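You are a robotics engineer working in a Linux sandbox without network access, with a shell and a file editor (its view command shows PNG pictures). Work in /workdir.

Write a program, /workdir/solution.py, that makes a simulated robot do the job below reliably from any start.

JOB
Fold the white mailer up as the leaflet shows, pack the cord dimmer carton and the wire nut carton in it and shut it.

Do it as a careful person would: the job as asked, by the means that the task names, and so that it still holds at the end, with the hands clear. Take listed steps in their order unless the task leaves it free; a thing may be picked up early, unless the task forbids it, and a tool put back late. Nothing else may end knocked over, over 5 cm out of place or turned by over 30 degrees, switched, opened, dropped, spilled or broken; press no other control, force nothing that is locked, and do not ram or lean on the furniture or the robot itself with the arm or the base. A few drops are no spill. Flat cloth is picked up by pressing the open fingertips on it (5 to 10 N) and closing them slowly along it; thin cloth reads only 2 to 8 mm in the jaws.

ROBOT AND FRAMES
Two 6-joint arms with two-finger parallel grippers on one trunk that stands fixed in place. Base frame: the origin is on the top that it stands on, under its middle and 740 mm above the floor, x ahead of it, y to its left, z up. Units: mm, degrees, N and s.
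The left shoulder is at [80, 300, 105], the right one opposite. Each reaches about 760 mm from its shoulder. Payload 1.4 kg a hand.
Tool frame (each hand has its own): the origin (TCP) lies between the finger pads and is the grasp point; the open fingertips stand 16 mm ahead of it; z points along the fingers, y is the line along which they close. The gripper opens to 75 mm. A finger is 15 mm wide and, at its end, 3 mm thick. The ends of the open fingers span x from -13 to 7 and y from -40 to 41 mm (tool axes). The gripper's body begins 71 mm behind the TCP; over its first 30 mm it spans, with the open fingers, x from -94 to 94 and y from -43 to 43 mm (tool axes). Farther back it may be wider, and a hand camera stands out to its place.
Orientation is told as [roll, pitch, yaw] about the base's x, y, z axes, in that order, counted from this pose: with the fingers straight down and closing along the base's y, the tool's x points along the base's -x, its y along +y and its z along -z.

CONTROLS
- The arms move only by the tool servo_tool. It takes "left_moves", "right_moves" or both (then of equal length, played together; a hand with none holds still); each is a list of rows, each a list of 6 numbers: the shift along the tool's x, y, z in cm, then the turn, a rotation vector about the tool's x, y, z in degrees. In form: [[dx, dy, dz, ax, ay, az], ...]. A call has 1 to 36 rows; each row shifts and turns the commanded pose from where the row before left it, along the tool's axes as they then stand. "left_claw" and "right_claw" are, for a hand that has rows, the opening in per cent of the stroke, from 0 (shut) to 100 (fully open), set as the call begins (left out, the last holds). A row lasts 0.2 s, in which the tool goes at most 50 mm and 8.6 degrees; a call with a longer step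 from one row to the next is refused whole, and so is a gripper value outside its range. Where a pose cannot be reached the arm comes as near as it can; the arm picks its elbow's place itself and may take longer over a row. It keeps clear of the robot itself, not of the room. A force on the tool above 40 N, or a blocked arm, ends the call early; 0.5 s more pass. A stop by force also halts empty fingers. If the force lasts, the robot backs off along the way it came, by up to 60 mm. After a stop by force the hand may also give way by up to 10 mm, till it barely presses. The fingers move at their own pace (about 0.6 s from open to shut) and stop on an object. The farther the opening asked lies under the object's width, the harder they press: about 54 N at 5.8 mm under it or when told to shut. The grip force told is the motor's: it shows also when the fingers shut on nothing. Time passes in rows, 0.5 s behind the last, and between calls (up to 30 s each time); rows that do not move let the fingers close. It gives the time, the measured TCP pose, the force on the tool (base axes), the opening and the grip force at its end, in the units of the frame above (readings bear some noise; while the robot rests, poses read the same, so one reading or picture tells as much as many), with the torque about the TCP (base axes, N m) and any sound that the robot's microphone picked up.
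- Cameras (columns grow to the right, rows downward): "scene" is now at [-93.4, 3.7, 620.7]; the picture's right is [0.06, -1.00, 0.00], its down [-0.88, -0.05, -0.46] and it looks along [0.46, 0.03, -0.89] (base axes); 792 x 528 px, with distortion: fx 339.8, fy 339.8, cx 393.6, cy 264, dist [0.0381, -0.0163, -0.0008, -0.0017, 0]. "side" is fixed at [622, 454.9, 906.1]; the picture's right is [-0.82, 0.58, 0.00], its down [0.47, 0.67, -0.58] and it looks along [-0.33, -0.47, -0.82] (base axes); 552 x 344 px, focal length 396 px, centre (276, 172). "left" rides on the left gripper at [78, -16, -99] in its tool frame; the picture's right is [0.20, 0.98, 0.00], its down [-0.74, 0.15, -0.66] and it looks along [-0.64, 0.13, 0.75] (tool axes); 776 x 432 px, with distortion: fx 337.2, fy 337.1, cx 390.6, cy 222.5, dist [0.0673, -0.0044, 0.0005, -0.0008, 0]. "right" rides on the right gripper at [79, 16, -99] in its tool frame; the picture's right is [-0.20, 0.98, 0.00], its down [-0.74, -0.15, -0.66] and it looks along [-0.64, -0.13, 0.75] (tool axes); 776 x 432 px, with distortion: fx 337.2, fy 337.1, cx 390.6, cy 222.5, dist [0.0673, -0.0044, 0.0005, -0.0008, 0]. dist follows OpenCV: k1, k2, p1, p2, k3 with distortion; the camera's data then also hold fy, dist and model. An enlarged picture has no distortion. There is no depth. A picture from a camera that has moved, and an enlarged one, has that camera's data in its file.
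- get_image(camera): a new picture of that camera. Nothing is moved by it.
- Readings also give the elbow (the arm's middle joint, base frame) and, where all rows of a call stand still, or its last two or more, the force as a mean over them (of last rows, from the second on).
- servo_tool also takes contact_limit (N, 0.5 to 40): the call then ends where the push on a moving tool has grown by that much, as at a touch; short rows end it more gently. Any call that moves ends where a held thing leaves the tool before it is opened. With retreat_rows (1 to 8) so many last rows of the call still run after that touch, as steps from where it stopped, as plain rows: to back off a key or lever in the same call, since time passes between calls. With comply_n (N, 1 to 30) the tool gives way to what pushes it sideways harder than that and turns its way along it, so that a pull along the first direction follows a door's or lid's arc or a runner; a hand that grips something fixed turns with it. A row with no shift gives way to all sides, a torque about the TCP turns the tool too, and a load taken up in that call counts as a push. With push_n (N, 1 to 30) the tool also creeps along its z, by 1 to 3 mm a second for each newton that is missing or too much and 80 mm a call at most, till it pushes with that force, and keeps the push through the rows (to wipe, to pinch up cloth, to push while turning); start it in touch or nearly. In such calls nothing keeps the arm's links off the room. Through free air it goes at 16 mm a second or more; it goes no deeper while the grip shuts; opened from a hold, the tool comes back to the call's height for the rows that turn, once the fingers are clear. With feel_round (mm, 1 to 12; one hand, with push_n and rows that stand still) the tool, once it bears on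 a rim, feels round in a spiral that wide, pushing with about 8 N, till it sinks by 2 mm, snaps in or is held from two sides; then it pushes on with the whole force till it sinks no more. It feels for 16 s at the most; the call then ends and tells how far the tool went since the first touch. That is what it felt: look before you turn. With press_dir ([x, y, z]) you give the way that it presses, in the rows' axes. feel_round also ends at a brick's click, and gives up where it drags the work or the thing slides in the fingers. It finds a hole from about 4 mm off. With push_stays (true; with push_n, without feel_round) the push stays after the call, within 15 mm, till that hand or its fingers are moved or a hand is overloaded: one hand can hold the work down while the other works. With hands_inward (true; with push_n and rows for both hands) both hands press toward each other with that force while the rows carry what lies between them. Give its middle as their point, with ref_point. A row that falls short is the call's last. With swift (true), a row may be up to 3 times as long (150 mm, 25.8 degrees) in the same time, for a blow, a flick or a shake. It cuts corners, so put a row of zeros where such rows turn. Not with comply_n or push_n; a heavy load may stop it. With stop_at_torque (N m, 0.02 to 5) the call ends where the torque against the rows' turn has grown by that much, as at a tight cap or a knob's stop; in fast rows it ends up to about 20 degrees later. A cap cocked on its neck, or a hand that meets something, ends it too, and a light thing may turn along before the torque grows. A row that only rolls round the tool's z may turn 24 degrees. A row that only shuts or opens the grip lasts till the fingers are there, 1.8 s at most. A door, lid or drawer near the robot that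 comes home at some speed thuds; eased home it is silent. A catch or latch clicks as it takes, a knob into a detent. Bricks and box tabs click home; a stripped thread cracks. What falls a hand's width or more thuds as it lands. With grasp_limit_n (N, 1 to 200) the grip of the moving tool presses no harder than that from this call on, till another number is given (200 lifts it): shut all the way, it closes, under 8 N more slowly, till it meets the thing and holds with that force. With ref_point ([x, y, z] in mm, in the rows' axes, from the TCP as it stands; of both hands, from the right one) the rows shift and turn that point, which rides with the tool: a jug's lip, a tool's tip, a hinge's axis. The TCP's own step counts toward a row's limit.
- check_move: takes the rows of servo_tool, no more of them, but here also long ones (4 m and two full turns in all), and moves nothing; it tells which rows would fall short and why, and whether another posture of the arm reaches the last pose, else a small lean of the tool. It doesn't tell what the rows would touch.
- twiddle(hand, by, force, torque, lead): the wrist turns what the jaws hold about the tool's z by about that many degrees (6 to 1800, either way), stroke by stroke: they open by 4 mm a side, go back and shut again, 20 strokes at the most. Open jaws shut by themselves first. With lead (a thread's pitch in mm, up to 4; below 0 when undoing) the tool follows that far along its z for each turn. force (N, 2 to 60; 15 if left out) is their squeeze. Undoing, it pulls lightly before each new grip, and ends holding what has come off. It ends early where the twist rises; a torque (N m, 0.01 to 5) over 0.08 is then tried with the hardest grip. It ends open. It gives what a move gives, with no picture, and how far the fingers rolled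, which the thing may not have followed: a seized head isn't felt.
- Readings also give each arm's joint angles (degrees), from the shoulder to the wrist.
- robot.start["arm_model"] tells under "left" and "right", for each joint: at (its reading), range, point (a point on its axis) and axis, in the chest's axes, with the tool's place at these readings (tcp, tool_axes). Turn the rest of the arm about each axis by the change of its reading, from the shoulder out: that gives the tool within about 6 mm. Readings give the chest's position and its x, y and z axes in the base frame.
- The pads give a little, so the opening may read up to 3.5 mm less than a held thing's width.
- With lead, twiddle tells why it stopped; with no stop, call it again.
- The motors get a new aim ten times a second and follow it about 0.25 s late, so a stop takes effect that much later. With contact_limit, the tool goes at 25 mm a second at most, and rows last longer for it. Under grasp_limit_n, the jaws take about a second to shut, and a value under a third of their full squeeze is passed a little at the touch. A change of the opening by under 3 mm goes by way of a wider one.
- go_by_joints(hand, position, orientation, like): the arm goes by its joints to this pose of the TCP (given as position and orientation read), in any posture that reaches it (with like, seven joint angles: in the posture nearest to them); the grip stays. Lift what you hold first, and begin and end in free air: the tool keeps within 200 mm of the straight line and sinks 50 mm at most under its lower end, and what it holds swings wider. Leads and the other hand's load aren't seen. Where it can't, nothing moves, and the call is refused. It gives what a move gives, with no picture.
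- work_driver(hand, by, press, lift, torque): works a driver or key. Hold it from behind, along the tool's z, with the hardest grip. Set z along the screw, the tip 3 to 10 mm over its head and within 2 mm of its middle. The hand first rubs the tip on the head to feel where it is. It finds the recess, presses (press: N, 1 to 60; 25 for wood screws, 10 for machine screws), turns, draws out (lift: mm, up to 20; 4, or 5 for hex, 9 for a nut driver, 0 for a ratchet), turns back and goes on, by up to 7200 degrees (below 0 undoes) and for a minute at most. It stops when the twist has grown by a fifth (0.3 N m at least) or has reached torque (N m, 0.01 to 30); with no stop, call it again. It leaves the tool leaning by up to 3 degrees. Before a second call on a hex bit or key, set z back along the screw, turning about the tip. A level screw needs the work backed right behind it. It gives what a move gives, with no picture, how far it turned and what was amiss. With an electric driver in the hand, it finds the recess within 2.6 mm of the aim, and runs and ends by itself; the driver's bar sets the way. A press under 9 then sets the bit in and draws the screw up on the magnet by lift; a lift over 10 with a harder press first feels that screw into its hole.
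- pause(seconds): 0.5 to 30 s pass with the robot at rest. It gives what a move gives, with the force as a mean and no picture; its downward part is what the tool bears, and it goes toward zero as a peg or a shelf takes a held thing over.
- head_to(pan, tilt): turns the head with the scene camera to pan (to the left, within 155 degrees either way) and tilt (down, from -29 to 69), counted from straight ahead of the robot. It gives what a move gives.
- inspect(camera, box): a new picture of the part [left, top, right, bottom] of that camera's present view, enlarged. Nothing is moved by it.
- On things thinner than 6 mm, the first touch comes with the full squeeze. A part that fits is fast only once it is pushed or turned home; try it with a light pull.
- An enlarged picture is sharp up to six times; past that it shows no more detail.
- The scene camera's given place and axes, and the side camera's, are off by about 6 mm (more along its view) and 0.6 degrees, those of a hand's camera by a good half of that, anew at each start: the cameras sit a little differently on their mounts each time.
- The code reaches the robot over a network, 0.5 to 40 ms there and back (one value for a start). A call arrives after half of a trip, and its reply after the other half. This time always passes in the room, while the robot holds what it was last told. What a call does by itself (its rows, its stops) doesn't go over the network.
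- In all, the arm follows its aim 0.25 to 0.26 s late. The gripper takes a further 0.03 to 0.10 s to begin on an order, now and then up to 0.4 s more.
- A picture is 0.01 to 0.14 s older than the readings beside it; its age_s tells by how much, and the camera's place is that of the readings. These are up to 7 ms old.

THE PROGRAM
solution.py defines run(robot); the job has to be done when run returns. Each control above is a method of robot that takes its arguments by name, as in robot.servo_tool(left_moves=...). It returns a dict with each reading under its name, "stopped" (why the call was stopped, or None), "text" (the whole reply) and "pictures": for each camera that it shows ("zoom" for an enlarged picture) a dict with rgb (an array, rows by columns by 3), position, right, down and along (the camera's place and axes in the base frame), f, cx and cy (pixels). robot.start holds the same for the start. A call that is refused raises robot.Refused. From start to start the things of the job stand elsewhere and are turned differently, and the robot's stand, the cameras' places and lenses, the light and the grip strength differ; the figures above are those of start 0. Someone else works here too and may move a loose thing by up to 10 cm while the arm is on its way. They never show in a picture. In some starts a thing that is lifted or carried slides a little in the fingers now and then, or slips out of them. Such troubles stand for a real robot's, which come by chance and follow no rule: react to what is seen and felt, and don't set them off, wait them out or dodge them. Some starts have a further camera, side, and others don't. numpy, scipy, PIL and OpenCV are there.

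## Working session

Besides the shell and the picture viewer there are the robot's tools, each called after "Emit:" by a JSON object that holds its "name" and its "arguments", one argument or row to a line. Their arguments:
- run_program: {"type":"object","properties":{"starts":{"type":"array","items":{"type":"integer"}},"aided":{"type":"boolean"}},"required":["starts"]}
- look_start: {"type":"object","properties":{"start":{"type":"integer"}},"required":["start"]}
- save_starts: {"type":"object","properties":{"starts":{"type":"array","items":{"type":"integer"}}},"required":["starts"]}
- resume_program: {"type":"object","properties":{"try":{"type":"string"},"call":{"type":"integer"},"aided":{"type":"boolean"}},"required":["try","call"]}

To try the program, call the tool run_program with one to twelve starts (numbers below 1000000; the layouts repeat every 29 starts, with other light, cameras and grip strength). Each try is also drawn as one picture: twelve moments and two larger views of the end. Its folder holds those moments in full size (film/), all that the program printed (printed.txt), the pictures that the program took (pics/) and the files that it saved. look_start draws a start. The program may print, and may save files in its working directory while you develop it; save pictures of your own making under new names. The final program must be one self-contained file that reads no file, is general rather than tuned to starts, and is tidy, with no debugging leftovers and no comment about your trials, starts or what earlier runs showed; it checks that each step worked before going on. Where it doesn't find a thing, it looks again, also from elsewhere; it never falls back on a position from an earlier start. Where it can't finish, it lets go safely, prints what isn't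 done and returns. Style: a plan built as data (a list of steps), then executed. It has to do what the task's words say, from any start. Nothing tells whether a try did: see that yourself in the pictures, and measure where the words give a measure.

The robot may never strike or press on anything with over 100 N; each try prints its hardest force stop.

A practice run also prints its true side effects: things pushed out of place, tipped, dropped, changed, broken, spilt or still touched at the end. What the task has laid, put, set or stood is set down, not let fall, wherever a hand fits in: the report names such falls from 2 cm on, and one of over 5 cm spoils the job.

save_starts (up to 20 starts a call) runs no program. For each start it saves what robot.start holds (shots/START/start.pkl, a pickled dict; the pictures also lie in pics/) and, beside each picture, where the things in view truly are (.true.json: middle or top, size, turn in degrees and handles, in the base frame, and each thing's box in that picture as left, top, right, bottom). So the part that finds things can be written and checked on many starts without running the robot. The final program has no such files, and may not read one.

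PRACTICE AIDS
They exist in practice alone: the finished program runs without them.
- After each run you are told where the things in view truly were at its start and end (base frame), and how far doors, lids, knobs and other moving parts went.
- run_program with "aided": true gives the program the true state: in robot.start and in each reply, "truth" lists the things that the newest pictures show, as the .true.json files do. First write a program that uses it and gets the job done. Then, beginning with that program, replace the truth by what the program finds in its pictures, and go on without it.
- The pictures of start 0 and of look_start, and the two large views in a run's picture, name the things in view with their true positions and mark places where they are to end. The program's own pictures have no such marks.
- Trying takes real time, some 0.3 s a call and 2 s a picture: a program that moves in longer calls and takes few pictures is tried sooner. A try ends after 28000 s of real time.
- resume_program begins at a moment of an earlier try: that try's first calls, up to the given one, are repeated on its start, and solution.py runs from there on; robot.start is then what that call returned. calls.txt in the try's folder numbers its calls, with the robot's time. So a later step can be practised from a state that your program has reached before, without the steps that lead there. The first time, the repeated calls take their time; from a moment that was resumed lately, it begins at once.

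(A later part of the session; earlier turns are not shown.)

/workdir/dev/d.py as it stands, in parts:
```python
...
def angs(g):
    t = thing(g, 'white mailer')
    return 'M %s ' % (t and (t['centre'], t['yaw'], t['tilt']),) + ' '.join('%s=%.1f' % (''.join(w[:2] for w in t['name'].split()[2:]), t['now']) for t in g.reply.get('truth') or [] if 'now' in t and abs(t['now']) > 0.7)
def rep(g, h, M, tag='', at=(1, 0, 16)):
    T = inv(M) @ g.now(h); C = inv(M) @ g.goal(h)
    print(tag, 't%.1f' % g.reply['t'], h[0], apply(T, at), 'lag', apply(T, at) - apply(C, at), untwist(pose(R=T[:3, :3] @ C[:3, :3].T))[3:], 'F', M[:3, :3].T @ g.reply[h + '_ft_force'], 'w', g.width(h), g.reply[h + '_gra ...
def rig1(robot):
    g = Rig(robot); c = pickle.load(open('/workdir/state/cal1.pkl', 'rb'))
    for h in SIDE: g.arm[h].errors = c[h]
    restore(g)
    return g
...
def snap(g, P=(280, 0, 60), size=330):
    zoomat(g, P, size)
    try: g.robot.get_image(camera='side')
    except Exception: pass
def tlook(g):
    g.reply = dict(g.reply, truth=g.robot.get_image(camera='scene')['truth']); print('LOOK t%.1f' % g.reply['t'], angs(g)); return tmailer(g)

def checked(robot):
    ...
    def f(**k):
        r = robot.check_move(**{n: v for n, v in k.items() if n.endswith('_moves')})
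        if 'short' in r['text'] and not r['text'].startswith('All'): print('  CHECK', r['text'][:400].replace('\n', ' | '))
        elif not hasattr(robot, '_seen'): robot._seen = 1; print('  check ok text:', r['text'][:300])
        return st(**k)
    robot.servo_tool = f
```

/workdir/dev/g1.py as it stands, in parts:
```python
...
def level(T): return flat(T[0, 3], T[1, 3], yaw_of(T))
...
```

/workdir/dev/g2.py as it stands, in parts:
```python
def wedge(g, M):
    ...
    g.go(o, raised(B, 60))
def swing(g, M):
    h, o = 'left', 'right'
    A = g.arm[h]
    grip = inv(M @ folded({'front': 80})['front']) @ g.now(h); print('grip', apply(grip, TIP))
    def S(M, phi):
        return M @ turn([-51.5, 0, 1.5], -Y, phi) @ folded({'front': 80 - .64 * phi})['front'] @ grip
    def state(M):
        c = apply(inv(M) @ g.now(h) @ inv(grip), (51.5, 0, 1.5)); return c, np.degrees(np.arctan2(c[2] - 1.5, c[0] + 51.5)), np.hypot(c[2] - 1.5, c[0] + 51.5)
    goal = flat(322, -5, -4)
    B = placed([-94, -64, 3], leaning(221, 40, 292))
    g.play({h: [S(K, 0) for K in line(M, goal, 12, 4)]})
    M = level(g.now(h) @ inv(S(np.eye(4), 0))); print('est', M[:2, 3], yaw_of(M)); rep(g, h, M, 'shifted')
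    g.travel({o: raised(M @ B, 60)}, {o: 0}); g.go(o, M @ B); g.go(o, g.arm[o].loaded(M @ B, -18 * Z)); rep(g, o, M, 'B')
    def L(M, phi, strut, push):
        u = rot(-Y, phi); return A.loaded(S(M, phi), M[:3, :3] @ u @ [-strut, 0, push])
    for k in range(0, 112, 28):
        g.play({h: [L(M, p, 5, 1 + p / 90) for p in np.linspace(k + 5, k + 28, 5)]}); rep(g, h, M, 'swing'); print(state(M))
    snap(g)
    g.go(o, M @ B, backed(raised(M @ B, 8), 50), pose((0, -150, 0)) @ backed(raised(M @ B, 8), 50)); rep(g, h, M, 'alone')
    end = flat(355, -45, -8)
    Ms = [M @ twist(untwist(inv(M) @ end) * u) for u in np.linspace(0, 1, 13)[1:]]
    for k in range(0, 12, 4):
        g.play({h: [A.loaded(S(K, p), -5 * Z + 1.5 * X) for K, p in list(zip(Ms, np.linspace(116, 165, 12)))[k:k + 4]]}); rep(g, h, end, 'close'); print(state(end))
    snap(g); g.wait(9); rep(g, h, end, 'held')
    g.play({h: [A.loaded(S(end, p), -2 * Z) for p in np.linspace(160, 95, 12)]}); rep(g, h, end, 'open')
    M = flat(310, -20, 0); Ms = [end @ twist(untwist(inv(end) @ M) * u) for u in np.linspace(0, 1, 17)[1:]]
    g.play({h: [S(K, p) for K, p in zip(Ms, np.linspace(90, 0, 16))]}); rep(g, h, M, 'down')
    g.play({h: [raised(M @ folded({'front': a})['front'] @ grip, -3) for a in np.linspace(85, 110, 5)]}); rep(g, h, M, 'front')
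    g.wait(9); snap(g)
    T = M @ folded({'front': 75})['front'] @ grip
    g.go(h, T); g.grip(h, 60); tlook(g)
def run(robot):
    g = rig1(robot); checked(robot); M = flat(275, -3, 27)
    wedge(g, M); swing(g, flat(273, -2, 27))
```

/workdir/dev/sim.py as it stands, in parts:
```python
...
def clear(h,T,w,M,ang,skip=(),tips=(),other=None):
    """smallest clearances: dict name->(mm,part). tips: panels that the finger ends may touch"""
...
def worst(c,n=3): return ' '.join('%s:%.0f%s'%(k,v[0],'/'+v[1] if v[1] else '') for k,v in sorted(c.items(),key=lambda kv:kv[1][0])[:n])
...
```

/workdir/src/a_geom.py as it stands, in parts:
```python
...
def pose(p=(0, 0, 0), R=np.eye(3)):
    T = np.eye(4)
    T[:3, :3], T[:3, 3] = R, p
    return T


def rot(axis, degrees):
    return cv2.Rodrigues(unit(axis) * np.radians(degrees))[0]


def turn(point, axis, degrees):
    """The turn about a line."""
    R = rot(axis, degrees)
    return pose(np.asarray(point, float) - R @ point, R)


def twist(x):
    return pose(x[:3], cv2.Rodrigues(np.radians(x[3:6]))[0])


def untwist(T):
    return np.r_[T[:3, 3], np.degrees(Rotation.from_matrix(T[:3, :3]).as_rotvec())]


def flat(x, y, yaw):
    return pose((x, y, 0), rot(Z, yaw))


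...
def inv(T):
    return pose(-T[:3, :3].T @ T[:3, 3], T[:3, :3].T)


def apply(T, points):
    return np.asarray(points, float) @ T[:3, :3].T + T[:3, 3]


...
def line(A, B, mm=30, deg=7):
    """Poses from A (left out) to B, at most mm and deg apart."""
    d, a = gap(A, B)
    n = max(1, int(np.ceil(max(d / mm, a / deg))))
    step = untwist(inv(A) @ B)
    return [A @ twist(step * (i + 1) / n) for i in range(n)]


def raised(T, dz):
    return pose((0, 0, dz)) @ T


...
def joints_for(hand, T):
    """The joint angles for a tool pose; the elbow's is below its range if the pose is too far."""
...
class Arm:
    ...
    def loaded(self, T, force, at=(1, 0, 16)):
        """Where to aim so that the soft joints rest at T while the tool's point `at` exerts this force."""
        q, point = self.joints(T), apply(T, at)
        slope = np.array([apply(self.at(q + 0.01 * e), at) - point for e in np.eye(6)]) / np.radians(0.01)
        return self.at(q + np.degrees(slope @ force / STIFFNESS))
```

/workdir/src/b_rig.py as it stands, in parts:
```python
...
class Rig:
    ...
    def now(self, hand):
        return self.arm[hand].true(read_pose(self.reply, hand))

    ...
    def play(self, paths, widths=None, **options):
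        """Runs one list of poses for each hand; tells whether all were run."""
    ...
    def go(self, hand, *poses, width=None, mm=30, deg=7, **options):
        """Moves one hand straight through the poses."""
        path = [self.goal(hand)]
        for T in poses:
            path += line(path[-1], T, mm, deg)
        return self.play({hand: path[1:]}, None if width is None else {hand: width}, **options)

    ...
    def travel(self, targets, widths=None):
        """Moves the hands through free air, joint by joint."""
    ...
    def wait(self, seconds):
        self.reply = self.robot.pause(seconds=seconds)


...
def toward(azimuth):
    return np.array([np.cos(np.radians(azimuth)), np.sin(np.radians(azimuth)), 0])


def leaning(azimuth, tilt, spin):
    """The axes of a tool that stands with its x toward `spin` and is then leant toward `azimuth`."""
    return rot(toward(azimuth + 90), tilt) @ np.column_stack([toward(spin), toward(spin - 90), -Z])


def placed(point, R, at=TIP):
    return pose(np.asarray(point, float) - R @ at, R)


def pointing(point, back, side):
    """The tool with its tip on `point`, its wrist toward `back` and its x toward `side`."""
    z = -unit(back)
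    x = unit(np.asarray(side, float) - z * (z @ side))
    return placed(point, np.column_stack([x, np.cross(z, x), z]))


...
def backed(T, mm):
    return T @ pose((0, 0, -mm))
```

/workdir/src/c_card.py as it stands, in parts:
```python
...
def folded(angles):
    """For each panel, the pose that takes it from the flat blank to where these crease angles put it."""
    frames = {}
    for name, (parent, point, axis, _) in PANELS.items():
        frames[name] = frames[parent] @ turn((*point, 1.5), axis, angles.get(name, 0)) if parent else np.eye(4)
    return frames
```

Emit:
{"name": "resume_program", "arguments": {
  "try": "030_start1",
  "call": 29,
  "aided": true
}}

```text
start 1: the program crashed; ended at 67 s after 35 calls; force stops 0; side effects: pm box front is still touched; picture: runs/037_start1/film.png
truly, at the start (base frame, mm): white mailer middle [296.0, 7.0, 2.0], turned 95.0 degrees; cord dimmer carton middle [250.0, 429.0, 9.0], turned 46.0 degrees; white mailer inside top [292.0, 7.0, 3.0], turned 95.0 degrees; wire nut carton middle [250.0, -322.0, 9.0], turned -56.0 degrees; white mailer left inner wall middle [314.0, -181.0, 2.0], turned to -0.0 degrees (shut 90.0, open 0.0); white mailer left wall top middle [311.0, -147.0, 2.0], turned to -0.0 degrees (shut 90.0, open 0.0); yellow t-shirt middle [50.0, 578.0, 35.0], its own corners (two of the hem, then the upper outer ends) [[77.0, 536.0, 1.0], [40.0, 576.0, 1.0], [77.0, 691.0, 1.0], [86.0, 608.0, 1.0]], the middle of its top edge [71.0, 610.0, 58.0], 16% lying open; white mailer left front ear middle [388.0, -92.0, 2.0], turned to -0.0 degrees (shut 90.0, open 0.0); white mailer left outer wall middle [308.0, -112.0, 2.0], turned to -0.0 degrees (shut 90.0, open 0.0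); white mailer left back ear middle [225.0, -108.0, 2.0], turned to 0.0 degrees (shut 90.0, open 0.0); white mailer right inner wall middle [278.0, 195.0, 2.0], turned to -0.0 degrees (shut 90.0, open 0.0); white mailer front wall middle [378.0, 15.0, 2.0], turned to 0.0 degrees (shut 90.0, open 0.0); white mailer left lid wing middle [142.0, -108.0, 2.0], turned to 0.0 degrees (shut 90.0, open 0.0); white mailer right wall top middle [281.0, 161.0, 2.0], turned to -0.0 degrees (shut 90.0, open 0.0); white mailer back wall middle [213.0, -1.0, 2.0], turned to -0.0 degrees (shut 90.0, open 0.0); white mailer right outer wall middle [285.0, 127.0, 2.0], turned to -0.0 degrees (shut 90.0, open 0.0)
truly, at the end (base frame, mm): white mailer middle [251.0, -2.0, 53.0], turned 90.0 degrees; cord dimmer carton middle [250.0, 429.0, 9.0], turned 46.0 degrees; white mailer inside top [250.0, -2.0, 48.0], turned 90.0 degrees; wire nut carton middle [250.0, -322.0, 9.0], turned -56.0 degrees; white mailer right front ear middle [227.0, 106.0, 129.0], turned to 0.0 degrees (shut 90.0, open 0.0); white mailer left inner wall middle [250.0, -191.0, 53.0], turned to -0.0 degrees (shut 90.0, open 0.0); white mailer front wall middle [226.0, -2.0, 130.0], turned to 26.1 degrees (shut 90.0, open 0.0); white mailer left wall top middle [250.0, -157.0, 53.0], turned to 0.3 degrees (shut 90.0, open 0.0); white mailer right outer wall middle [251.0, 118.0, 53.0], turned to 0.0 degrees (shut 90.0, open 0.0); white mailer left outer wall middle [251.0, -122.0, 53.0], turned to 0.3 degrees (shut 90.0, open 0.0); white mailer right wall top middle [251.0, 153.0, 53.0], turned to 0.5 degrees (shut 90.0, open 0.0); white mailer left back ear middle [228.0, -109.0, 2.0], turned to 1.4 degrees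 (shut 90.0, open 0.0); white mailer left front ear middle [227.0, -109.0, 129.0], turned to 0.0 degrees (shut 90.0, open 0.0); white mailer left lid wing middle [145.0, -102.0, 2.0], turned to 1.2 degrees (shut 90.0, open 0.0); white mailer right back ear middle [228.0, 106.0, 2.0], turned to 0.2 degrees (shut 90.0, open 0.0); white mailer right inner wall middle [250.0, 187.0, 53.0], turned to -0.0 degrees (shut 90.0, open 0.0)
truly, parts that move: white mailer left inner wall turns from 90 (shut) to 0 (open) degrees: -0 at the start, -0 to -0 on the way, -0 at the end; white mailer left wall top turns from 90 (shut) to 0 (open) degrees: -0 at the start, -0 to 0.3 on the way, 0.3 at the end; white mailer left front ear turns from 90 (shut) to 0 (open) degrees: -0 at the start, -0 to -0 on the way, 0 at the end; white mailer left outer wall turns from 90 (shut) to 0 (open) degrees: -0 at the start, -0 to 2.2 on the way, 0.3 at the end; white mailer left back ear turns from 90 (shut) to 0 (open) degrees: 0 at the start, 0 to 1.5 on the way, 1.4 at the end; white mailer right inner wall turns from 90 (shut) to 0 (open) degrees: -0 at the start, -0 to -0 on the way, -0 at the end; white mailer front wall turns from 90 (shut) to 0 (open) degrees: 0 at the start, 0 to 78.1 on the way, 26.1 at the end; white mailer left lid wing turns from 90 (shut) to 0 (open) degrees: 0 at the start, -0.2 to 1.2 on the way, 1.2 at the end
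2
(array([ 3.9,  2.9, 83.2]), np.float64(55.87632334859936), np.float64(98.72511935332794))
swing t62.7 l [-51.4  64.8 137.5] lag [18.6 -7.7 10. ] [-2.  -3.9  1.5] F [3.2 1.3 2.9] w 2.6 56.6  M ([271.0, -2.0, 52.0], 90.0, 76) lebaea=1.5 bawa=75.4 leliwi=1.2 frwa=34.8 leouwa=2.2
(array([-37.4,   2.3, 101.8]), np.float64(81.9745193440962), np.float64(101.31991770128747))
swing t64.2 l [-99.5  62.4 134.8] lag [ 17.8 -10.5  16.7] [-3.1 -5.1  1.6] F [ 2.4 -1.7  5.5] w 2.6 57.0  M ([252.0, -2.0, 53.0], 90.0, 98) lebaea=1.5 bawa=97.6 leliwi=1.2 leouwa=1.5 frwa=26.3
(array([-77.7,  -0.3, 103.6]), np.float64(104.40774293883048), np.float64(105.45208343804563))
  CHECK right hand would fall short: row 9 (row 9: the arm would meet the robot's body; short by 22.0 mm and 0.0 degrees; no clear posture reaches the last pose from here; it does with the tool turned by [-12.0, -2.0, -9.0] degrees about the base axes)
  TEXT ["right hand out of reach, approached as far as the arm can: row 9 (row 9: the arm would meet the robot's body; short by 23.0 mm and 0.0 degrees)"]
Traceback (most recent call last):
  File "solution.py", line 514, in run
    wedge(g, M); swing(g, flat(273, -2, 27))
                 ~~~~~^^^^^^^^^^^^^^^^^^^^^^
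  File "solution.py", line 499, in swing
    g.go(o, M @ B, backed(raised(M @ B, 8), 50), pose((0, -150, 0)) @ backed(raised(M @ B, 8), 50)); rep(g, h, M, 'alone')
    ~~~~^^^^^^^^^^^^^^^^^^^^^^^^^^^^^^^^^^^^^^^^^^^^^^^^^^^^^^^^^^^^^^^^^^^^^^^^^^^^^^^^^^^^^^^^^^^
  File "solution.py", line 212, in go
    return self.play({hand: path[1:]}, None if width is None else {hand: width}, **options)
           ~~~~~~~~~^^^^^^^^^^^^^^^^^^^^^^^^^^^^^^^^^^^^^^^^^^^^^^^^^^^^^^^^^^^^^^^^^^^^^^^
  File "solution.py", line 382, in _p2
    r = _play2(self, *a, **k); _log.append((dict(self.aim), {n: v for n, v in self.reply.items() if n not in ('pictures', 'text', 'truth')})); pickle.dump(_log, open('log.pkl', 'wb')); _aims[key(self.reply)] = dict(self.aim); pickle.dump(_aims, open('aims.pkl', 'wb')); return r
  File "solution.py", line 357, in _p
    try: r = _play(self, *a, **k)
             ~~~~~^^^^^^^^^^^^^^^
  File "solution.py", line 203, in play
    raise Trouble('an arm fell short of its pose')
<run_path>.Trouble: an arm fell short of its pose
```

```bash
cd /workdir && cut -c1-230 runs/037_start1/printed.txt | head -16; cat > dev/s11.py <<'EOF'
exec(open('/workdir/dev/sim.py').read())
G = pointing([51.5 + 35, 66, 1.5], toward(30), toward(120))
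def st(M,phi,fr):
    K=M@turn([-51.5,0,1.5],-Y,phi); ang={'front':fr,'back':phi}
    return K@folded(ang)['front']@G,K,ang
M=flat(316,-7,-3); B=M@placed([-94,-64,3],leaning(221,40,292))
T,K,ang=st(M,112,12)
for P in ([backed(B,50),pose((0,-45,110))@backed(B,50),placed((270,-300,150),leaning(180,30,240))],):
  p=[B]
  for Q in P: p+=line(p[-1],Q,25,8)
  for Q in p: print(apply(Q,(1,0,16)),worst(clear('right',Q,0,K,ang,tips=('back','right back ear','lid'),other=(T,3))),joints_for('right',Q))
EOF
python3 dev/s11.py
```

```text
restored /workdir/runs/030_start1/aims.pkl 39.8
  check ok text: every row is in reach
pinch t47.2 l [78.7 65.7 26.6] lag [ 0.4 -0.3  2.6] [-0.2  0.5  0.5] F [4.4 2.6 1.6] w 2.6 57.3  M ([273.0, -2.0, 2.0], 117.0, 0) frwa=38.6
fold t49.0 l [57.1 64.8 38.5] lag [-0.5 -1.2  6.5] [-0.6  0.8  0.3] F [ 4.7  6.9 19.2] w 2.6 57.3  M ([273.0, -2.0, 2.0], 117.0, 0) frwa=78.1
grip [89.1 63.   1.3]
est [316.4  -7. ] -2.9270516530263233
shifted t52.2 l [59.3 63.2 40.7] lag [-5.6 -1.   2.2] [-0.3  1.7  1.1] F [-2.1  0.1  1.7] w 2.6 56.9  M ([314.0, -7.0, 2.0], 87.0, 0) frwa=75.9
B t58.0 r [-96.9 -65.1  -0.3] lag [20.8 26.5 23.7] [ 6.4 -7.4 -0.3] F [ 0.8  0.3 17.3] w 0.0 41.1  M ([314.0, -7.0, 2.0], 87.0, 0) frwa=76.2
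swing t59.6 l [33.6 65.9 83.8] lag [18.4 -2.  -0.7] [-0.2 -4.   0.6] F [4.7 0.  0.2] w 2.6 57.1  M ([307.0, -3.0, 23.0], 89.0, 23) lebaea=1.4 bawa=22.3 leliwi=1.1 frwa=65.5 leouwa=2.2
(array([33.6,  3.5, 45.3]), np.float64(27.25611075406669), np.float64(95.7328624916317))
swing t61.1 l [ -3.1  65.4 120.9] lag [19.3 -5.   5.3] [-1.  -4.2  1. ] F [3.7 2.3 2.4] w 2.6 56.1  M ([292.0, -2.0, 42.0], 90.0, 50) lebaea=1.5 bawa=49.8 leliwi=1.2 frwa=48.9 leouwa=2.2
(array([ 3.9,  2.9, 83.2]), np.float64(55.87632334859936), np.float64(98.72511935332794))
swing t62.7 l [-51.4  64.8 137.5] lag [18.6 -7.7 10. ] [-2.  -3.9  1.5] F [3.2 1.3 2.9] w 2.6 56.6  M ([271.0, -2.0, 52.0], 90.0, 76) lebaea=1.5 bawa=75.4 leliwi=1.2 frwa=34.8 leouwa=2.2
(array([-37.4,   2.3, 101.8]), np.float64(81.9745193440962), np.float64(101.31991770128747))
swing t64.2 l [-99.5  62.4 134.8] lag [ 17.8 -10.5  16.7] [-3.1 -5.1  1.6] F [ 2.4 -1.7  5.5] w 2.6 57.0  M ([252.0, -2.0, 53.0], 90.0, 98) lebaea=1.5 bawa=97.6 leliwi=1.2 leouwa=1.5 frwa=26.3
(array([-77.7,  -0.3, 103.6]), np.float64(104.40774293883048), np.float64(105.45208343804563))
[218.8 -66.    3. ] right outer:8/body right front ear:8/body floor:9/body [ 76.4 -12.2 152.2   6.7 113.5 -39.8]
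[206.1 -75.9  22.2] right front ear:8/body front:13/body right outer:19/body [ 79.3 -18.8 151.2  15.3 115.1 -37.1]
[193.5 -85.8  41.3] right front ear:7/body front:15/body joints:26 [ 82.6 -24.4 149.4  24.1 116.8 -33.9]
[193.5 -94.8  63.3] right front ear:6/body front:11/body joints:28 [ 82.2 -29.  146.5  31.4 116.6 -34.3]
[ 193.5 -103.8   85.3] right front ear:10/f-1 front:19/f-2 right outer:24/f-0 [ 81.8 -32.7 143.2  38.3 116.4 -34.7]
[ 193.5 -112.8  107.3] right front ear:6/f-1 front:16/f-1 right outer:22/f-0 [ 81.3 -35.5 139.4  44.8 116.2 -35.2]
[ 193.5 -121.8  129.3] right front ear:-1/f-0 front:19/f-0 right outer:37/f+0 [ 80.8 -37.6 135.2  50.8 115.9 -35.7]
[ 193.5 -130.8  151.3] right front ear:11/f+0 front:30/f-0 joints:31 [ 80.2 -39.  130.6  56.5 115.6 -36.2]
[ 203.3 -151.9  151.2] right front ear:20/f+0 joints:29 front:44/f+1 [ 74.6 -40.7 130.5  58.8 114.4 -35.1]
[ 213.1 -173.1  151. ] joints:27 right front ear:36/f+0 right outer:49/f+0 [ 67.9 -42.  130.3  60.5 112.7 -35. ]
[ 222.8 -194.3  150.8] joints:26 right outer:50/f+0 right front ear:52/f+0 [ 60.1 -42.9 129.9  61.8 110.4 -36. ]
[ 232.4 -215.5  150.7] joints:26 right inner:57/f+0 right top:59/f+0 [ 51.3 -43.2 129.4  62.5 107.7 -37.9]
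[ 241.9 -236.7  150.5] joints:25 right inner:60/f+0 front:68/body [ 42.  -42.7 128.7  62.8 104.8 -40.2]
[ 251.4 -257.8  150.3] joints:25 right inner:65/f+0 right top:86/f+0 [ 32.6 -41.4 127.7  62.8 102.  -42.7]
[ 260.7 -278.9  150.2] joints:25 right inner:78/f+0 right front ear:99/body [ 23.8 -39.2 126.5  62.6  99.6 -44.8]
[ 270. -300.  150.] joints:26 right inner:93/f+0 right outer:107/body [ 15.7 -36.2 124.8  62.3  97.8 -46.3]
```

```bash
cd /workdir && tail -8 runs/037_start1/calls.txt | tr '\n' ';'; python3 - <<'EOF'
s=open('dev/g2.py').read()
s=s.replace("g.go(o, M @ B, backed(raised(M @ B, 8), 50), pose((0, -150, 0)) @ backed(raised(M @ B, 8), 50))","g.go(o, M @ B, backed(M @ B, 55), pose((0, -45, 125)) @ backed(M @ B, 55), placed((270, -300, 150), leaning(180, 30, 240)))")
s=s.replace("L(M, p, 5, 1 + p / 90)","L(M, p, 5 + p / 56, 1 + p / 90)")
open('dev/g2.py','w').write(s)
EOF
./mk.sh src/a_geom.py src/b_rig.py src/c_card.py dev/d.py dev/g1.py dev/g2.py
```

```text
57 62.7 s servo_tool;58 62.7 s check_move;59 64.2 s servo_tool;60 64.2 s get_image;61 64.2 s inspect;62 64.3 s get_image;63 64.3 s check_move;64 66.6 s servo_tool;
```

Emit:
{"name": "resume_program", "arguments": {
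  "try": "030_start1",
  "call": 29,
  "aided": true
}}

```text
start 1: the program ran to its end; ended at 102 s after 58 calls; force stops 0; side effects: none; picture: runs/038_start1/film.png
truly, at the start (base frame, mm): white mailer middle [296.0, 7.0, 2.0], turned 95.0 degrees; cord dimmer carton middle [250.0, 429.0, 9.0], turned 46.0 degrees; white mailer inside top [292.0, 7.0, 3.0], turned 95.0 degrees; wire nut carton middle [250.0, -322.0, 9.0], turned -56.0 degrees; white mailer left inner wall middle [314.0, -181.0, 2.0], turned to -0.0 degrees (shut 90.0, open 0.0); white mailer left wall top middle [311.0, -147.0, 2.0], turned to -0.0 degrees (shut 90.0, open 0.0); yellow t-shirt middle [50.0, 578.0, 35.0], its own corners (two of the hem, then the upper outer ends) [[77.0, 536.0, 1.0], [40.0, 576.0, 1.0], [77.0, 691.0, 1.0], [86.0, 608.0, 1.0]], the middle of its top edge [71.0, 610.0, 58.0], 16% lying open; white mailer left front ear middle [388.0, -92.0, 2.0], turned to -0.0 degrees (shut 90.0, open 0.0); white mailer left outer wall middle [308.0, -112.0, 2.0], turned to -0.0 degrees (shut 90.0, open 0.0); white mailer left back ear middle [225.0, -108.0, 2.0], turned to 0.0 degrees (shut 90.0, open 0.0); white mailer right inner wall middle [278.0, 195.0, 2.0], turned to -0.0 degrees (shut 90.0, open 0.0); white mailer front wall middle [378.0, 15.0, 2.0], turned to 0.0 degrees (shut 90.0, open 0.0); white mailer left lid wing middle [142.0, -108.0, 2.0], turned to 0.0 degrees (shut 90.0, open 0.0); white mailer right wall top middle [281.0, 161.0, 2.0], turned to -0.0 degrees (shut 90.0, open 0.0); white mailer back wall middle [213.0, -1.0, 2.0], turned to -0.0 degrees (shut 90.0, open 0.0); white mailer right outer wall middle [285.0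, 127.0, 2.0], turned to -0.0 degrees (shut 90.0, open 0.0)
truly, at the end (base frame, mm): white mailer middle [311.0, -25.0, 2.0], turned 90.0 degrees; cord dimmer carton middle [250.0, 429.0, 9.0], turned 46.0 degrees; white mailer inside top [307.0, -25.0, 3.0], turned 90.0 degrees; wire nut carton middle [250.0, -322.0, 9.0], turned -56.0 degrees; white mailer right front ear middle [375.0, 83.0, 28.0], turned to 0.0 degrees (shut 90.0, open 0.0); white mailer front wall middle [376.0, -25.0, 29.0], turned to 63.3 degrees (shut 90.0, open 0.0); white mailer right outer wall middle [310.0, 95.0, 2.0], turned to 0.5 degrees (shut 90.0, open 0.0); white mailer right wall top middle [310.0, 129.0, 2.0], turned to 0.4 degrees (shut 90.0, open 0.0); white mailer right inner wall middle [310.0, 163.0, 3.0], turned to -0.0 degrees (shut 90.0, open 0.0); white mailer right back ear middle [238.0, 82.0, 23.0], turned to 0.6 degrees (shut 90.0, open 0.0); white mailer back wall middle [237.0, -26.0, 24.0], turned to 46.2 degrees (shut 90.0, open 0.0); white mailer left front ear middle [376.0, -133.0, 28.0], turned to 0.0 degrees (shut 90.0, open 0.0); white mailer left inner wall middle [312.0, -214.0, 3.0], turned to -0.0 degrees (shut 90.0, open 0.0); white mailer right lid wing middle [181.0, 74.0, 83.0], turned to 0.1 degrees (shut 90.0, open 0.0); white mailer left wall top middle [312.0, -180.0, 2.0], turned to 0.2 degrees (shut 90.0, open 0.0); white mailer left lid wing middle [182.0, -126.0, 83.0], turned to 1.1 degrees (shut 90.0, open 0.0)
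truly, parts that move: white mailer left inner wall turns from 90 (shut) to 0 (open) degrees: -0 at the start, -0 to -0 on the way, -0 at the end; white mailer left wall top turns from 90 (shut) to 0 (open) degrees: -0 at the start, -0 to 0.3 on the way, 0.2 at the end; white mailer left front ear turns from 90 (shut) to 0 (open) degrees: -0 at the start, -0 to -0 on the way, 0 at the end; white mailer left outer wall turns from 90 (shut) to 0 (open) degrees: -0 at the start, -0 to 2.5 on the way, 0.5 at the end; white mailer left back ear turns from 90 (shut) to 0 (open) degrees: 0 at the start, 0 to 1.3 on the way, 0.3 at the end; white mailer right inner wall turns from 90 (shut) to 0 (open) degrees: -0 at the start, -0 to -0 on the way, -0 at the end; white mailer front wall turns from 90 (shut) to 0 (open) degrees: 0 at the start, 0 to 108.9 on the way, 63.3 at the end; white mailer left lid wing turns from 90 (shut) to 0 (open) degrees: 0 at the start, -0.2 to 1.1 on the way, 1.1 at the end
 l [ -4.5  66.1 120.4] lag [21.7 -6.   6. ] [-1.2 -4.8  1. ] F [4.2 0.6 0.9] w 2.6 57.3  M ([292.0, -3.0, 42.0], 90.0, 50) lebaea=1.3 bawa=49.5 leliwi=1.0 frwa=49.1 leouwa=2.4
(array([ 2.7,  3.6, 82.4]), np.float64(56.15731539237345), np.float64(97.37951020904694))
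swing t62.3 l [-52.3  65.1 136.8] lag [ 21.1 -10.2  11.7] [-2.4 -5.   1.6] F [3.5 1.4 3.8] w 2.6 56.6  M ([271.0, -2.0, 51.0], 90.0, 75) bawa=74.8 leliwi=1.0 frwa=35.8 leouwa=2.5
(array([-37.5,   2.6, 101. ]), np.float64(81.97499389949908), np.float64(100.48548947348864))
swing t63.9 l [-98.8  62.5 134.7] lag [ 19.9 -13.7  19.1] [-3.9 -5.8  1.5] F [ 1.3 -2.6  7.9] w 2.6 56.8  M ([252.0, -3.0, 53.0], 90.0, 96) bawa=96.3 leliwi=1.0 frwa=28.0 leouwa=1.5
(array([-76.2,  -0.2, 103.8]), np.float64(103.56936314212301), np.float64(105.24178215791187))
alone t67.7 l [-99.3  62.5 134.7] lag [ 19.4 -13.7  19. ] [-3.9 -5.7  1.5] F [1.4 0.4 6.4] w 2.6 56.8  M ([251.0, -3.0, 53.0], 90.0, 96) frwa=27.9 bawa=96.3
close t69.0 l [-153.4   82.   127.4] lag [22.6 -2.8 25. ] [-1.9 -7.5  2.9] F [-0.6  2.6 11.5] w 2.6 56.8  M ([251.0, -4.0, 53.0], 90.0, 96) frwa=38.2 bawa=96.0
(array([-120.7,   22.2,   99.9]), np.float64(125.12659621139363), np.float64(120.30060403331852))
close t70.3 l [-149.9   80.8  119. ] lag [34.   3.5 43.7] [ -1.5 -13.2   4.8] F [-0.1  6.4 18.1] w 2.6 57.0  M ([256.0, -5.0, 53.0], 91.0, 91) frwa=56.6 riouwa=-0.8 bawa=90.6
(array([-111.8,   21.7,   97.4]), np.float64(122.1822545748077), np.float64(113.29158848476851))
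close t71.6 l [-143.2   80.3  107.3] lag [39.9  9.2 64.6] [ -0.9 -17.6   7.3] F [ 0.7  6.8 27.4] w 3.1 57.1  M ([262.0, -6.0, 53.0], 92.0, 84) frwa=75.2 riouwa=-2.7 bawa=84.1
(array([-100.8,   22.4,   91.5]), np.float64(118.71517931623933), np.float64(102.56630997728529))
held t81.2 l [-143.4   79.9  107. ] lag [39.7  8.8 64.4] [ -0.9 -17.6   7.3] F [ 0.1  5.8 26.7] w 3.1 56.5  M ([262.0, -6.0, 53.0], 92.0, 84) frwa=75.5 riouwa=-2.7 bawa=84.1
open t84.1 l [-78.9  65.3 134. ] lag [ 0.9 -1.  -0.3] [-0.3  0.3  0.2] F [-0.6  0.6 -0.6] w 2.6 56.9  M ([268.0, -29.0, 50.0], 83.0, 61) frwa=50.9 bawa=60.5 leouwa=1.0
down t87.9 l [59.2 58.4 41.2] lag [ 1.4 -4.8  2.5] [-1.2 -0.1  0.3] F [ 0.7 -1.   2.2] w 2.6 57.5  M ([311.0, -26.0, 2.0], 91.0, 0) frwa=78.4 bawa=46.1
front t89.4 l [39.6 58.3 39. ] lag [ 1.1 -4.8  5.2] [-1.1 -0.3  0.1] F [-1.9  0.   6.6] w 2.6 57.0  M ([311.0, -25.0, 2.0], 91.0, 0) frwa=108.5 bawa=46.2
LOOK t102.2 M ([311.0, -25.0, 2.0], 90.0, 0) frwa=63.3 bawa=46.2 leliwi=1.1
```

```bash
cd /workdir && python3 - <<'EOF'
s=open('dev/g2.py').read()
s=s[:s.index('def swing')]
s+='''def swing(g, M):
    h, o = 'left', 'right'
    A = g.arm[h]; CREASE = np.array([51.5, 0, 1.5])
    grip = inv(M @ folded({'front': 80})['front']) @ g.now(h)
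    def W(M, c, wall): return M @ pose(c - CREASE) @ folded({'front': wall})['front'] @ grip
    def arc(phi): return np.array([-51.5 + 103 * np.cos(np.radians(phi)), 0, 1.5 + 103 * np.sin(np.radians(phi))])
    def wall(phi): return np.interp(phi, [0, 112, 165], [80, 98, 126])
    def crease(M): return apply(inv(M) @ g.now(h) @ inv(grip), CREASE)
    at = apply(inv(grip), CREASE + [0, 60, 0])
    goal = flat(322, -5, -4)
    B = placed([-94, -64, 3], leaning(221, 40, 292))
    g.play({h: [W(K, CREASE, 80) for K in line(M, goal, 12, 4)]})
    M = level(g.now(h) @ inv(W(np.eye(4), CREASE, 80)))
    g.travel({o: raised(M @ B, 60)}, {o: 0}); g.go(o, M @ B); g.go(o, g.arm[o].loaded(M @ B, -18 * Z))
    def step(phi, d, strut, push, slide=0):
        c = crease(M) * [1, 0, 1] + arc(phi + d) - arc(phi) + slide * X
        g.go(h, A.loaded(W(M, c, wall(phi + d)), M[:3, :3] @ rot(-Y, phi + d) @ [-strut, 0, push], at), mm=12)
    phi = 0
    for k in range(14):
        if phi > 117: break
        step(phi, min(18, 121 - phi), 5 + phi / 56, 1 + phi / 50)
        c = crease(M); phi = np.degrees(np.arctan2(c[2] - 1.5, c[0] + 51.5)); print('%.0f' % phi, c, angs(g))
    snap(g)
    g.go(o, M @ B, backed(M @ B, 55), pose((0, -45, 125)) @ backed(M @ B, 55), placed((270, -300, 150), leaning(180, 30, 240)))
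    for k in range(12):
        c = crease(M); phi = max(108, 180 - np.degrees(np.arcsin(min(1, (c[2] - 1.5) / 103)))); print('%.0f' % phi, c, angs(g))
        if phi > 163: break
        step(phi, min(10, 166 - phi), 7 if phi < 130 else 4.5, 3.8, 6 * (phi > 130))
    rep(g, h, M, 'shut'); snap(g); g.wait(9)
    M = M @ pose(((crease(M) - arc(phi))[0], 0, 0))
    g.play({h: [A.loaded(W(M, arc(p), wall(p)), -2 * Z, at) for p in np.linspace(160, 95, 10)]}); rep(g, h, M, 'open')
    end, M = M, flat(310, -20, 0); Ms = [end @ twist(untwist(inv(end) @ M) * u) for u in np.linspace(0, 1, 15)[1:]]
    g.play({h: [W(K, arc(p), wall(p)) for K, p in zip(Ms, np.linspace(90, 0, 14))]}); rep(g, h, M, 'down')
    g.play({h: [raised(W(M, CREASE, a), -3) for a in np.linspace(85, 110, 5)]}); rep(g, h, M, 'front')
    g.wait(9); snap(g)
    g.go(h, W(M, CREASE, 70)); g.grip(h, 60); tlook(g)
def run(robot):
    g = rig1(robot); checked(robot); M = flat(275, -3, 27)
    wedge(g, M); swing(g, flat(273, -2, 27))
'''
open('dev/g2.py','w').write(s)
s=open('dev/d.py').read()
s=s.replace("        elif not hasattr(robot, '_seen'): robot._seen = 1; print('  check ok text:', r['text'][:300])\n","").replace("abs(t['now']) > 0.7","abs(t['now']) > 2.9")
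open('dev/d.py','w').write(s)
EOF
./mk.sh src/a_geom.py src/b_rig.py src/c_card.py dev/d.py dev/g1.py dev/g2.py
```

```text
(no output)
```

Emit:
{"name": "resume_program", "arguments": {
  "try": "030_start1",
  "call": 29,
  "aided": true
}}

```text
start 1: the program ran to its end; ended at 110 s after 84 calls; force stops 0; side effects: none; picture: runs/039_start1/film.png
truly, at the start (base frame, mm): white mailer middle [296.0, 7.0, 2.0], turned 95.0 degrees; cord dimmer carton middle [250.0, 429.0, 9.0], turned 46.0 degrees; white mailer inside top [292.0, 7.0, 3.0], turned 95.0 degrees; wire nut carton middle [250.0, -322.0, 9.0], turned -56.0 degrees; white mailer left inner wall middle [314.0, -181.0, 2.0], turned to -0.0 degrees (shut 90.0, open 0.0); white mailer left wall top middle [311.0, -147.0, 2.0], turned to -0.0 degrees (shut 90.0, open 0.0); yellow t-shirt middle [50.0, 578.0, 35.0], its own corners (two of the hem, then the upper outer ends) [[77.0, 536.0, 1.0], [40.0, 576.0, 1.0], [77.0, 691.0, 1.0], [86.0, 608.0, 1.0]], the middle of its top edge [71.0, 610.0, 58.0], 16% lying open; white mailer left front ear middle [388.0, -92.0, 2.0], turned to -0.0 degrees (shut 90.0, open 0.0); white mailer left outer wall middle [308.0, -112.0, 2.0], turned to -0.0 degrees (shut 90.0, open 0.0); white mailer left back ear middle [225.0, -108.0, 2.0], turned to 0.0 degrees (shut 90.0, open 0.0); white mailer right inner wall middle [278.0, 195.0, 2.0], turned to -0.0 degrees (shut 90.0, open 0.0); white mailer front wall middle [378.0, 15.0, 2.0], turned to 0.0 degrees (shut 90.0, open 0.0); white mailer left lid wing middle [142.0, -108.0, 2.0], turned to 0.0 degrees (shut 90.0, open 0.0); white mailer right wall top middle [281.0, 161.0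, 2.0], turned to -0.0 degrees (shut 90.0, open 0.0); white mailer back wall middle [213.0, -1.0, 2.0], turned to -0.0 degrees (shut 90.0, open 0.0); white mailer right outer wall middle [285.0, 127.0, 2.0], turned to -0.0 degrees (shut 90.0, open 0.0)
truly, at the end (base frame, mm): white mailer middle [313.0, -22.0, 2.0], turned 91.0 degrees; cord dimmer carton middle [250.0, 429.0, 9.0], turned 46.0 degrees; white mailer inside top [309.0, -22.0, 3.0], turned 91.0 degrees; wire nut carton middle [250.0, -322.0, 9.0], turned -56.0 degrees; white mailer right front ear middle [375.0, 87.0, 29.0], turned to 0.0 degrees (shut 90.0, open 0.0); white mailer front wall middle [377.0, -21.0, 30.0], turned to 66.1 degrees (shut 90.0, open 0.0); white mailer right outer wall middle [311.0, 98.0, 2.0], turned to 0.7 degrees (shut 90.0, open 0.0); white mailer right wall top middle [311.0, 133.0, 2.0], turned to 0.5 degrees (shut 90.0, open 0.0); white mailer right inner wall middle [311.0, 167.0, 3.0], turned to -0.0 degrees (shut 90.0, open 0.0); white mailer right back ear middle [236.0, 85.0, 19.0], turned to 0.1 degrees (shut 90.0, open 0.0); white mailer back wall middle [236.0, -22.0, 20.0], turned to 36.4 degrees (shut 90.0, open 0.0); white mailer left front ear middle [377.0, -129.0, 29.0], turned to 0.0 degrees (shut 90.0, open 0.0); white mailer left inner wall middle [314.0, -210.0, 3.0], turned to -0.0 degrees (shut 90.0, open 0.0); white mailer left wall top middle [314.0, -176.0, 2.0], turned to 0.3 degrees (shut 90.0, open 0.0); white mailer left outer wall middle [314.0, -142.0, 2.0], turned to 0.6 degrees (shut 90.0, open 0.0); white mailer right lid wing middle [169.0, 77.0, 68.0], turned to 0.2 degrees (shut 90.0, open 0.0)
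truly, parts that move: white mailer left inner wall turns from 90 (shut) to 0 (open) degrees: -0 at the start, -0 to -0 on the way, -0 at the end; white mailer left wall top turns from 90 (shut) to 0 (open) degrees: -0 at the start, -0 to 0.3 on the way, 0.3 at the end; white mailer left front ear turns from 90 (shut) to 0 (open) degrees: -0 at the start, -0 to -0 on the way, 0 at the end; white mailer left outer wall turns from 90 (shut) to 0 (open) degrees: -0 at the start, -0 to 2.9 on the way, 0.6 at the end; white mailer left back ear turns from 90 (shut) to 0 (open) degrees: 0 at the start, 0 to 1.8 on the way, 0.5 at the end; white mailer right inner wall turns from 90 (shut) to 0 (open) degrees: -0 at the start, -0 to -0 on the way, -0 at the end; white mailer front wall turns from 90 (shut) to 0 (open) degrees: 0 at the start, 0 to 113.3 on the way, 66.1 at the end; white mailer left lid wing turns from 90 (shut) to 0 (open) degrees: 0 at the start, -0.2 to 1.4 on the way, 1.4 at the end
  2.8 3.5] w 2.6 56.6  M ([273.0, -2.0, 2.0], 117.0, 0) frwa=38.5
fold t48.8 l [57.1 65.2 38.7] lag [-0.4 -0.8  6.7] [-0.5  1.1  0.4] F [ 3.5  8.3 17. ] w 2.6 57.4  M ([273.0, -2.0, 2.0], 117.0, 0) frwa=77.8
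19 [38.8  3.  32.4] M ([309.0, -4.0, 17.0], 89.0, 15) bawa=14.6 frwa=65.5
37 [24.3  4.7 57.8] M ([302.0, -2.0, 30.0], 90.0, 30) bawa=29.6 frwa=55.7
52 [ 7.9  3.8 76.7] M ([294.0, -2.0, 40.0], 90.0, 44) bawa=43.6 frwa=46.3
66 [-11.2   4.1  90.3] M ([284.0, -2.0, 47.0], 91.0, 57) bawa=56.9 frwa=35.9
76 [-28.1   3.8  97.3] M ([275.0, -2.0, 50.0], 91.0, 68) bawa=67.5 frwa=28.9
85 [-42.9   4.2 100.1] M ([268.0, -1.0, 52.0], 91.0, 76) bawa=76.0 frwa=23.3
88 [-48.9   4.4 100.8] M ([265.0, -1.0, 52.0], 91.0, 80) bawa=79.6 frwa=23.3
90 [-52.1   4.  101. ] M ([263.0, -1.0, 52.0], 91.0, 82) bawa=81.5 frwa=22.7
91 [-52.8   4.  100.9] M ([263.0, -1.0, 52.0], 91.0, 82) bawa=81.8 frwa=23.7
91 [-52.8   4.  100.9] M ([263.0, -1.0, 52.0], 91.0, 82) bawa=81.8 frwa=23.7
91 [-52.8   4.  100.9] M ([263.0, -1.0, 52.0], 91.0, 82) bawa=81.8 frwa=23.7
91 [-52.8   4.  100.9] M ([263.0, -1.0, 52.0], 91.0, 82) bawa=81.8 frwa=23.7
91 [-52.8   4.  100.9] M ([263.0, -1.0, 52.0], 91.0, 82) bawa=81.8 frwa=23.7
91 [-52.8   4.  100.9] M ([263.0, -1.0, 52.0], 91.0, 82) bawa=81.8 frwa=23.7
108 [-52.9   4.  100.9] M ([263.0, -2.0, 52.0], 91.0, 82) frwa=23.6 bawa=81.8
109 [-45.9   1.4  98.6] M ([262.0, -4.0, 51.0], 90.0, 75) frwa=32.9 bawa=74.6
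127 [-66.4   4.6  83.5] M ([217.0, 2.0, 43.0], 88.0, 50) frwa=49.7 bawa=50.0
140 [-75.7   3.4  68. ] M ([202.0, 1.0, 35.0], 89.0, 40) frwa=71.2 bawa=40.4
151 [-76.    3.   51.7] M ([196.0, 1.0, 27.0], 89.0, 29) frwa=88.5 bawa=36.2
161 [-71.9   4.2  35.4] M ([197.0, 2.0, 18.0], 89.0, 19) frwa=105.3 bawa=27.2
168 [-66.7   3.9  22.7] M ([198.0, 1.0, 12.0], 88.0, 11) frwa=113.3 bawa=20.8
shut t79.7 l [-89.8  66.4  54.1] lag [ 1.1 -6.1  2.8] [-1.6 -0.1  0.1] F [ 0.2 -1.2  2. ] w 2.6 56.6  M ([198.0, 1.0, 12.0], 88.0, 11) frwa=113.3 bawa=20.8
open t91.8 l [-65.2  67.  138.7] lag [ 0.6  1.4 -1. ] [ 0.1 -0.2  0.4] F [-1.6  0.6 -1.5] w 2.6 57.4  M ([302.0, -3.0, 63.0], 88.0, 44) frwa=49.4 bawa=37.9
down t95.1 l [59.6 63.2 41. ] lag [ 1.4 -0.1  2.3] [ 0.1 -0.3 -0.1] F [0.4 0.7 3.2] w 2.6 57.1  M ([312.0, -20.0, 2.0], 91.0, 0) frwa=79.1 bawa=36.7
front t96.7 l [40.2 62.9 38.8] lag [ 1.5 -0.4  4.7] [-0.1 -0.3  0.4] F [-1.2  1.7  9.6] w 2.6 56.9  M ([312.0, -20.0, 2.0], 91.0, 1) frwa=108.5 bawa=36.7
LOOK t109.7 M ([313.0, -22.0, 2.0], 91.0, 0) frwa=66.1 bawa=36.4
```

```bash
cd /workdir && python3 - <<'EOF'
s=open('dev/g2.py').read()
a=s.index('    def step(phi, d');b=s.index("    rep(g, h, M, 'shut')")
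s=s[:a]+'''    def L(phi, strut, push, slide=0):
        return A.loaded(W(M, arc(phi) + slide * X, wall(phi)), M[:3, :3] @ rot(-Y, phi) @ [-strut, 0, push], at)
    for k in range(0, 120, 30):
        g.play({h: [L(p, 4 + p / 60, 1 + p / 50, -6) for p in np.linspace(k + 6, k + 30, 5)]}); print(k + 30, crease(M), angs(g))
    snap(g)
    g.go(o, M @ B, backed(M @ B, 55), pose((0, -45, 125)) @ backed(M @ B, 55), placed((270, -300, 150), leaning(180, 30, 240)))
    for k in range(120, 165, 15):
        g.play({h: [L(p, 5, 3.5, -6 + (p - 120) * .7) for p in np.linspace(k + 5, k + 15, 3)]}); print(k + 15, crease(M), angs(g))
    phi = 165
'''+s[b:]
s=s.replace("[0, 112, 165], [80, 98, 126]","[0, 50, 85, 120, 165], [80, 72, 76, 96, 125]")
open('dev/g2.py','w').write(s)
EOF
./mk.sh src/a_geom.py src/b_rig.py src/c_card.py dev/d.py dev/g1.py dev/g2.py
```

```text
(no output)
```

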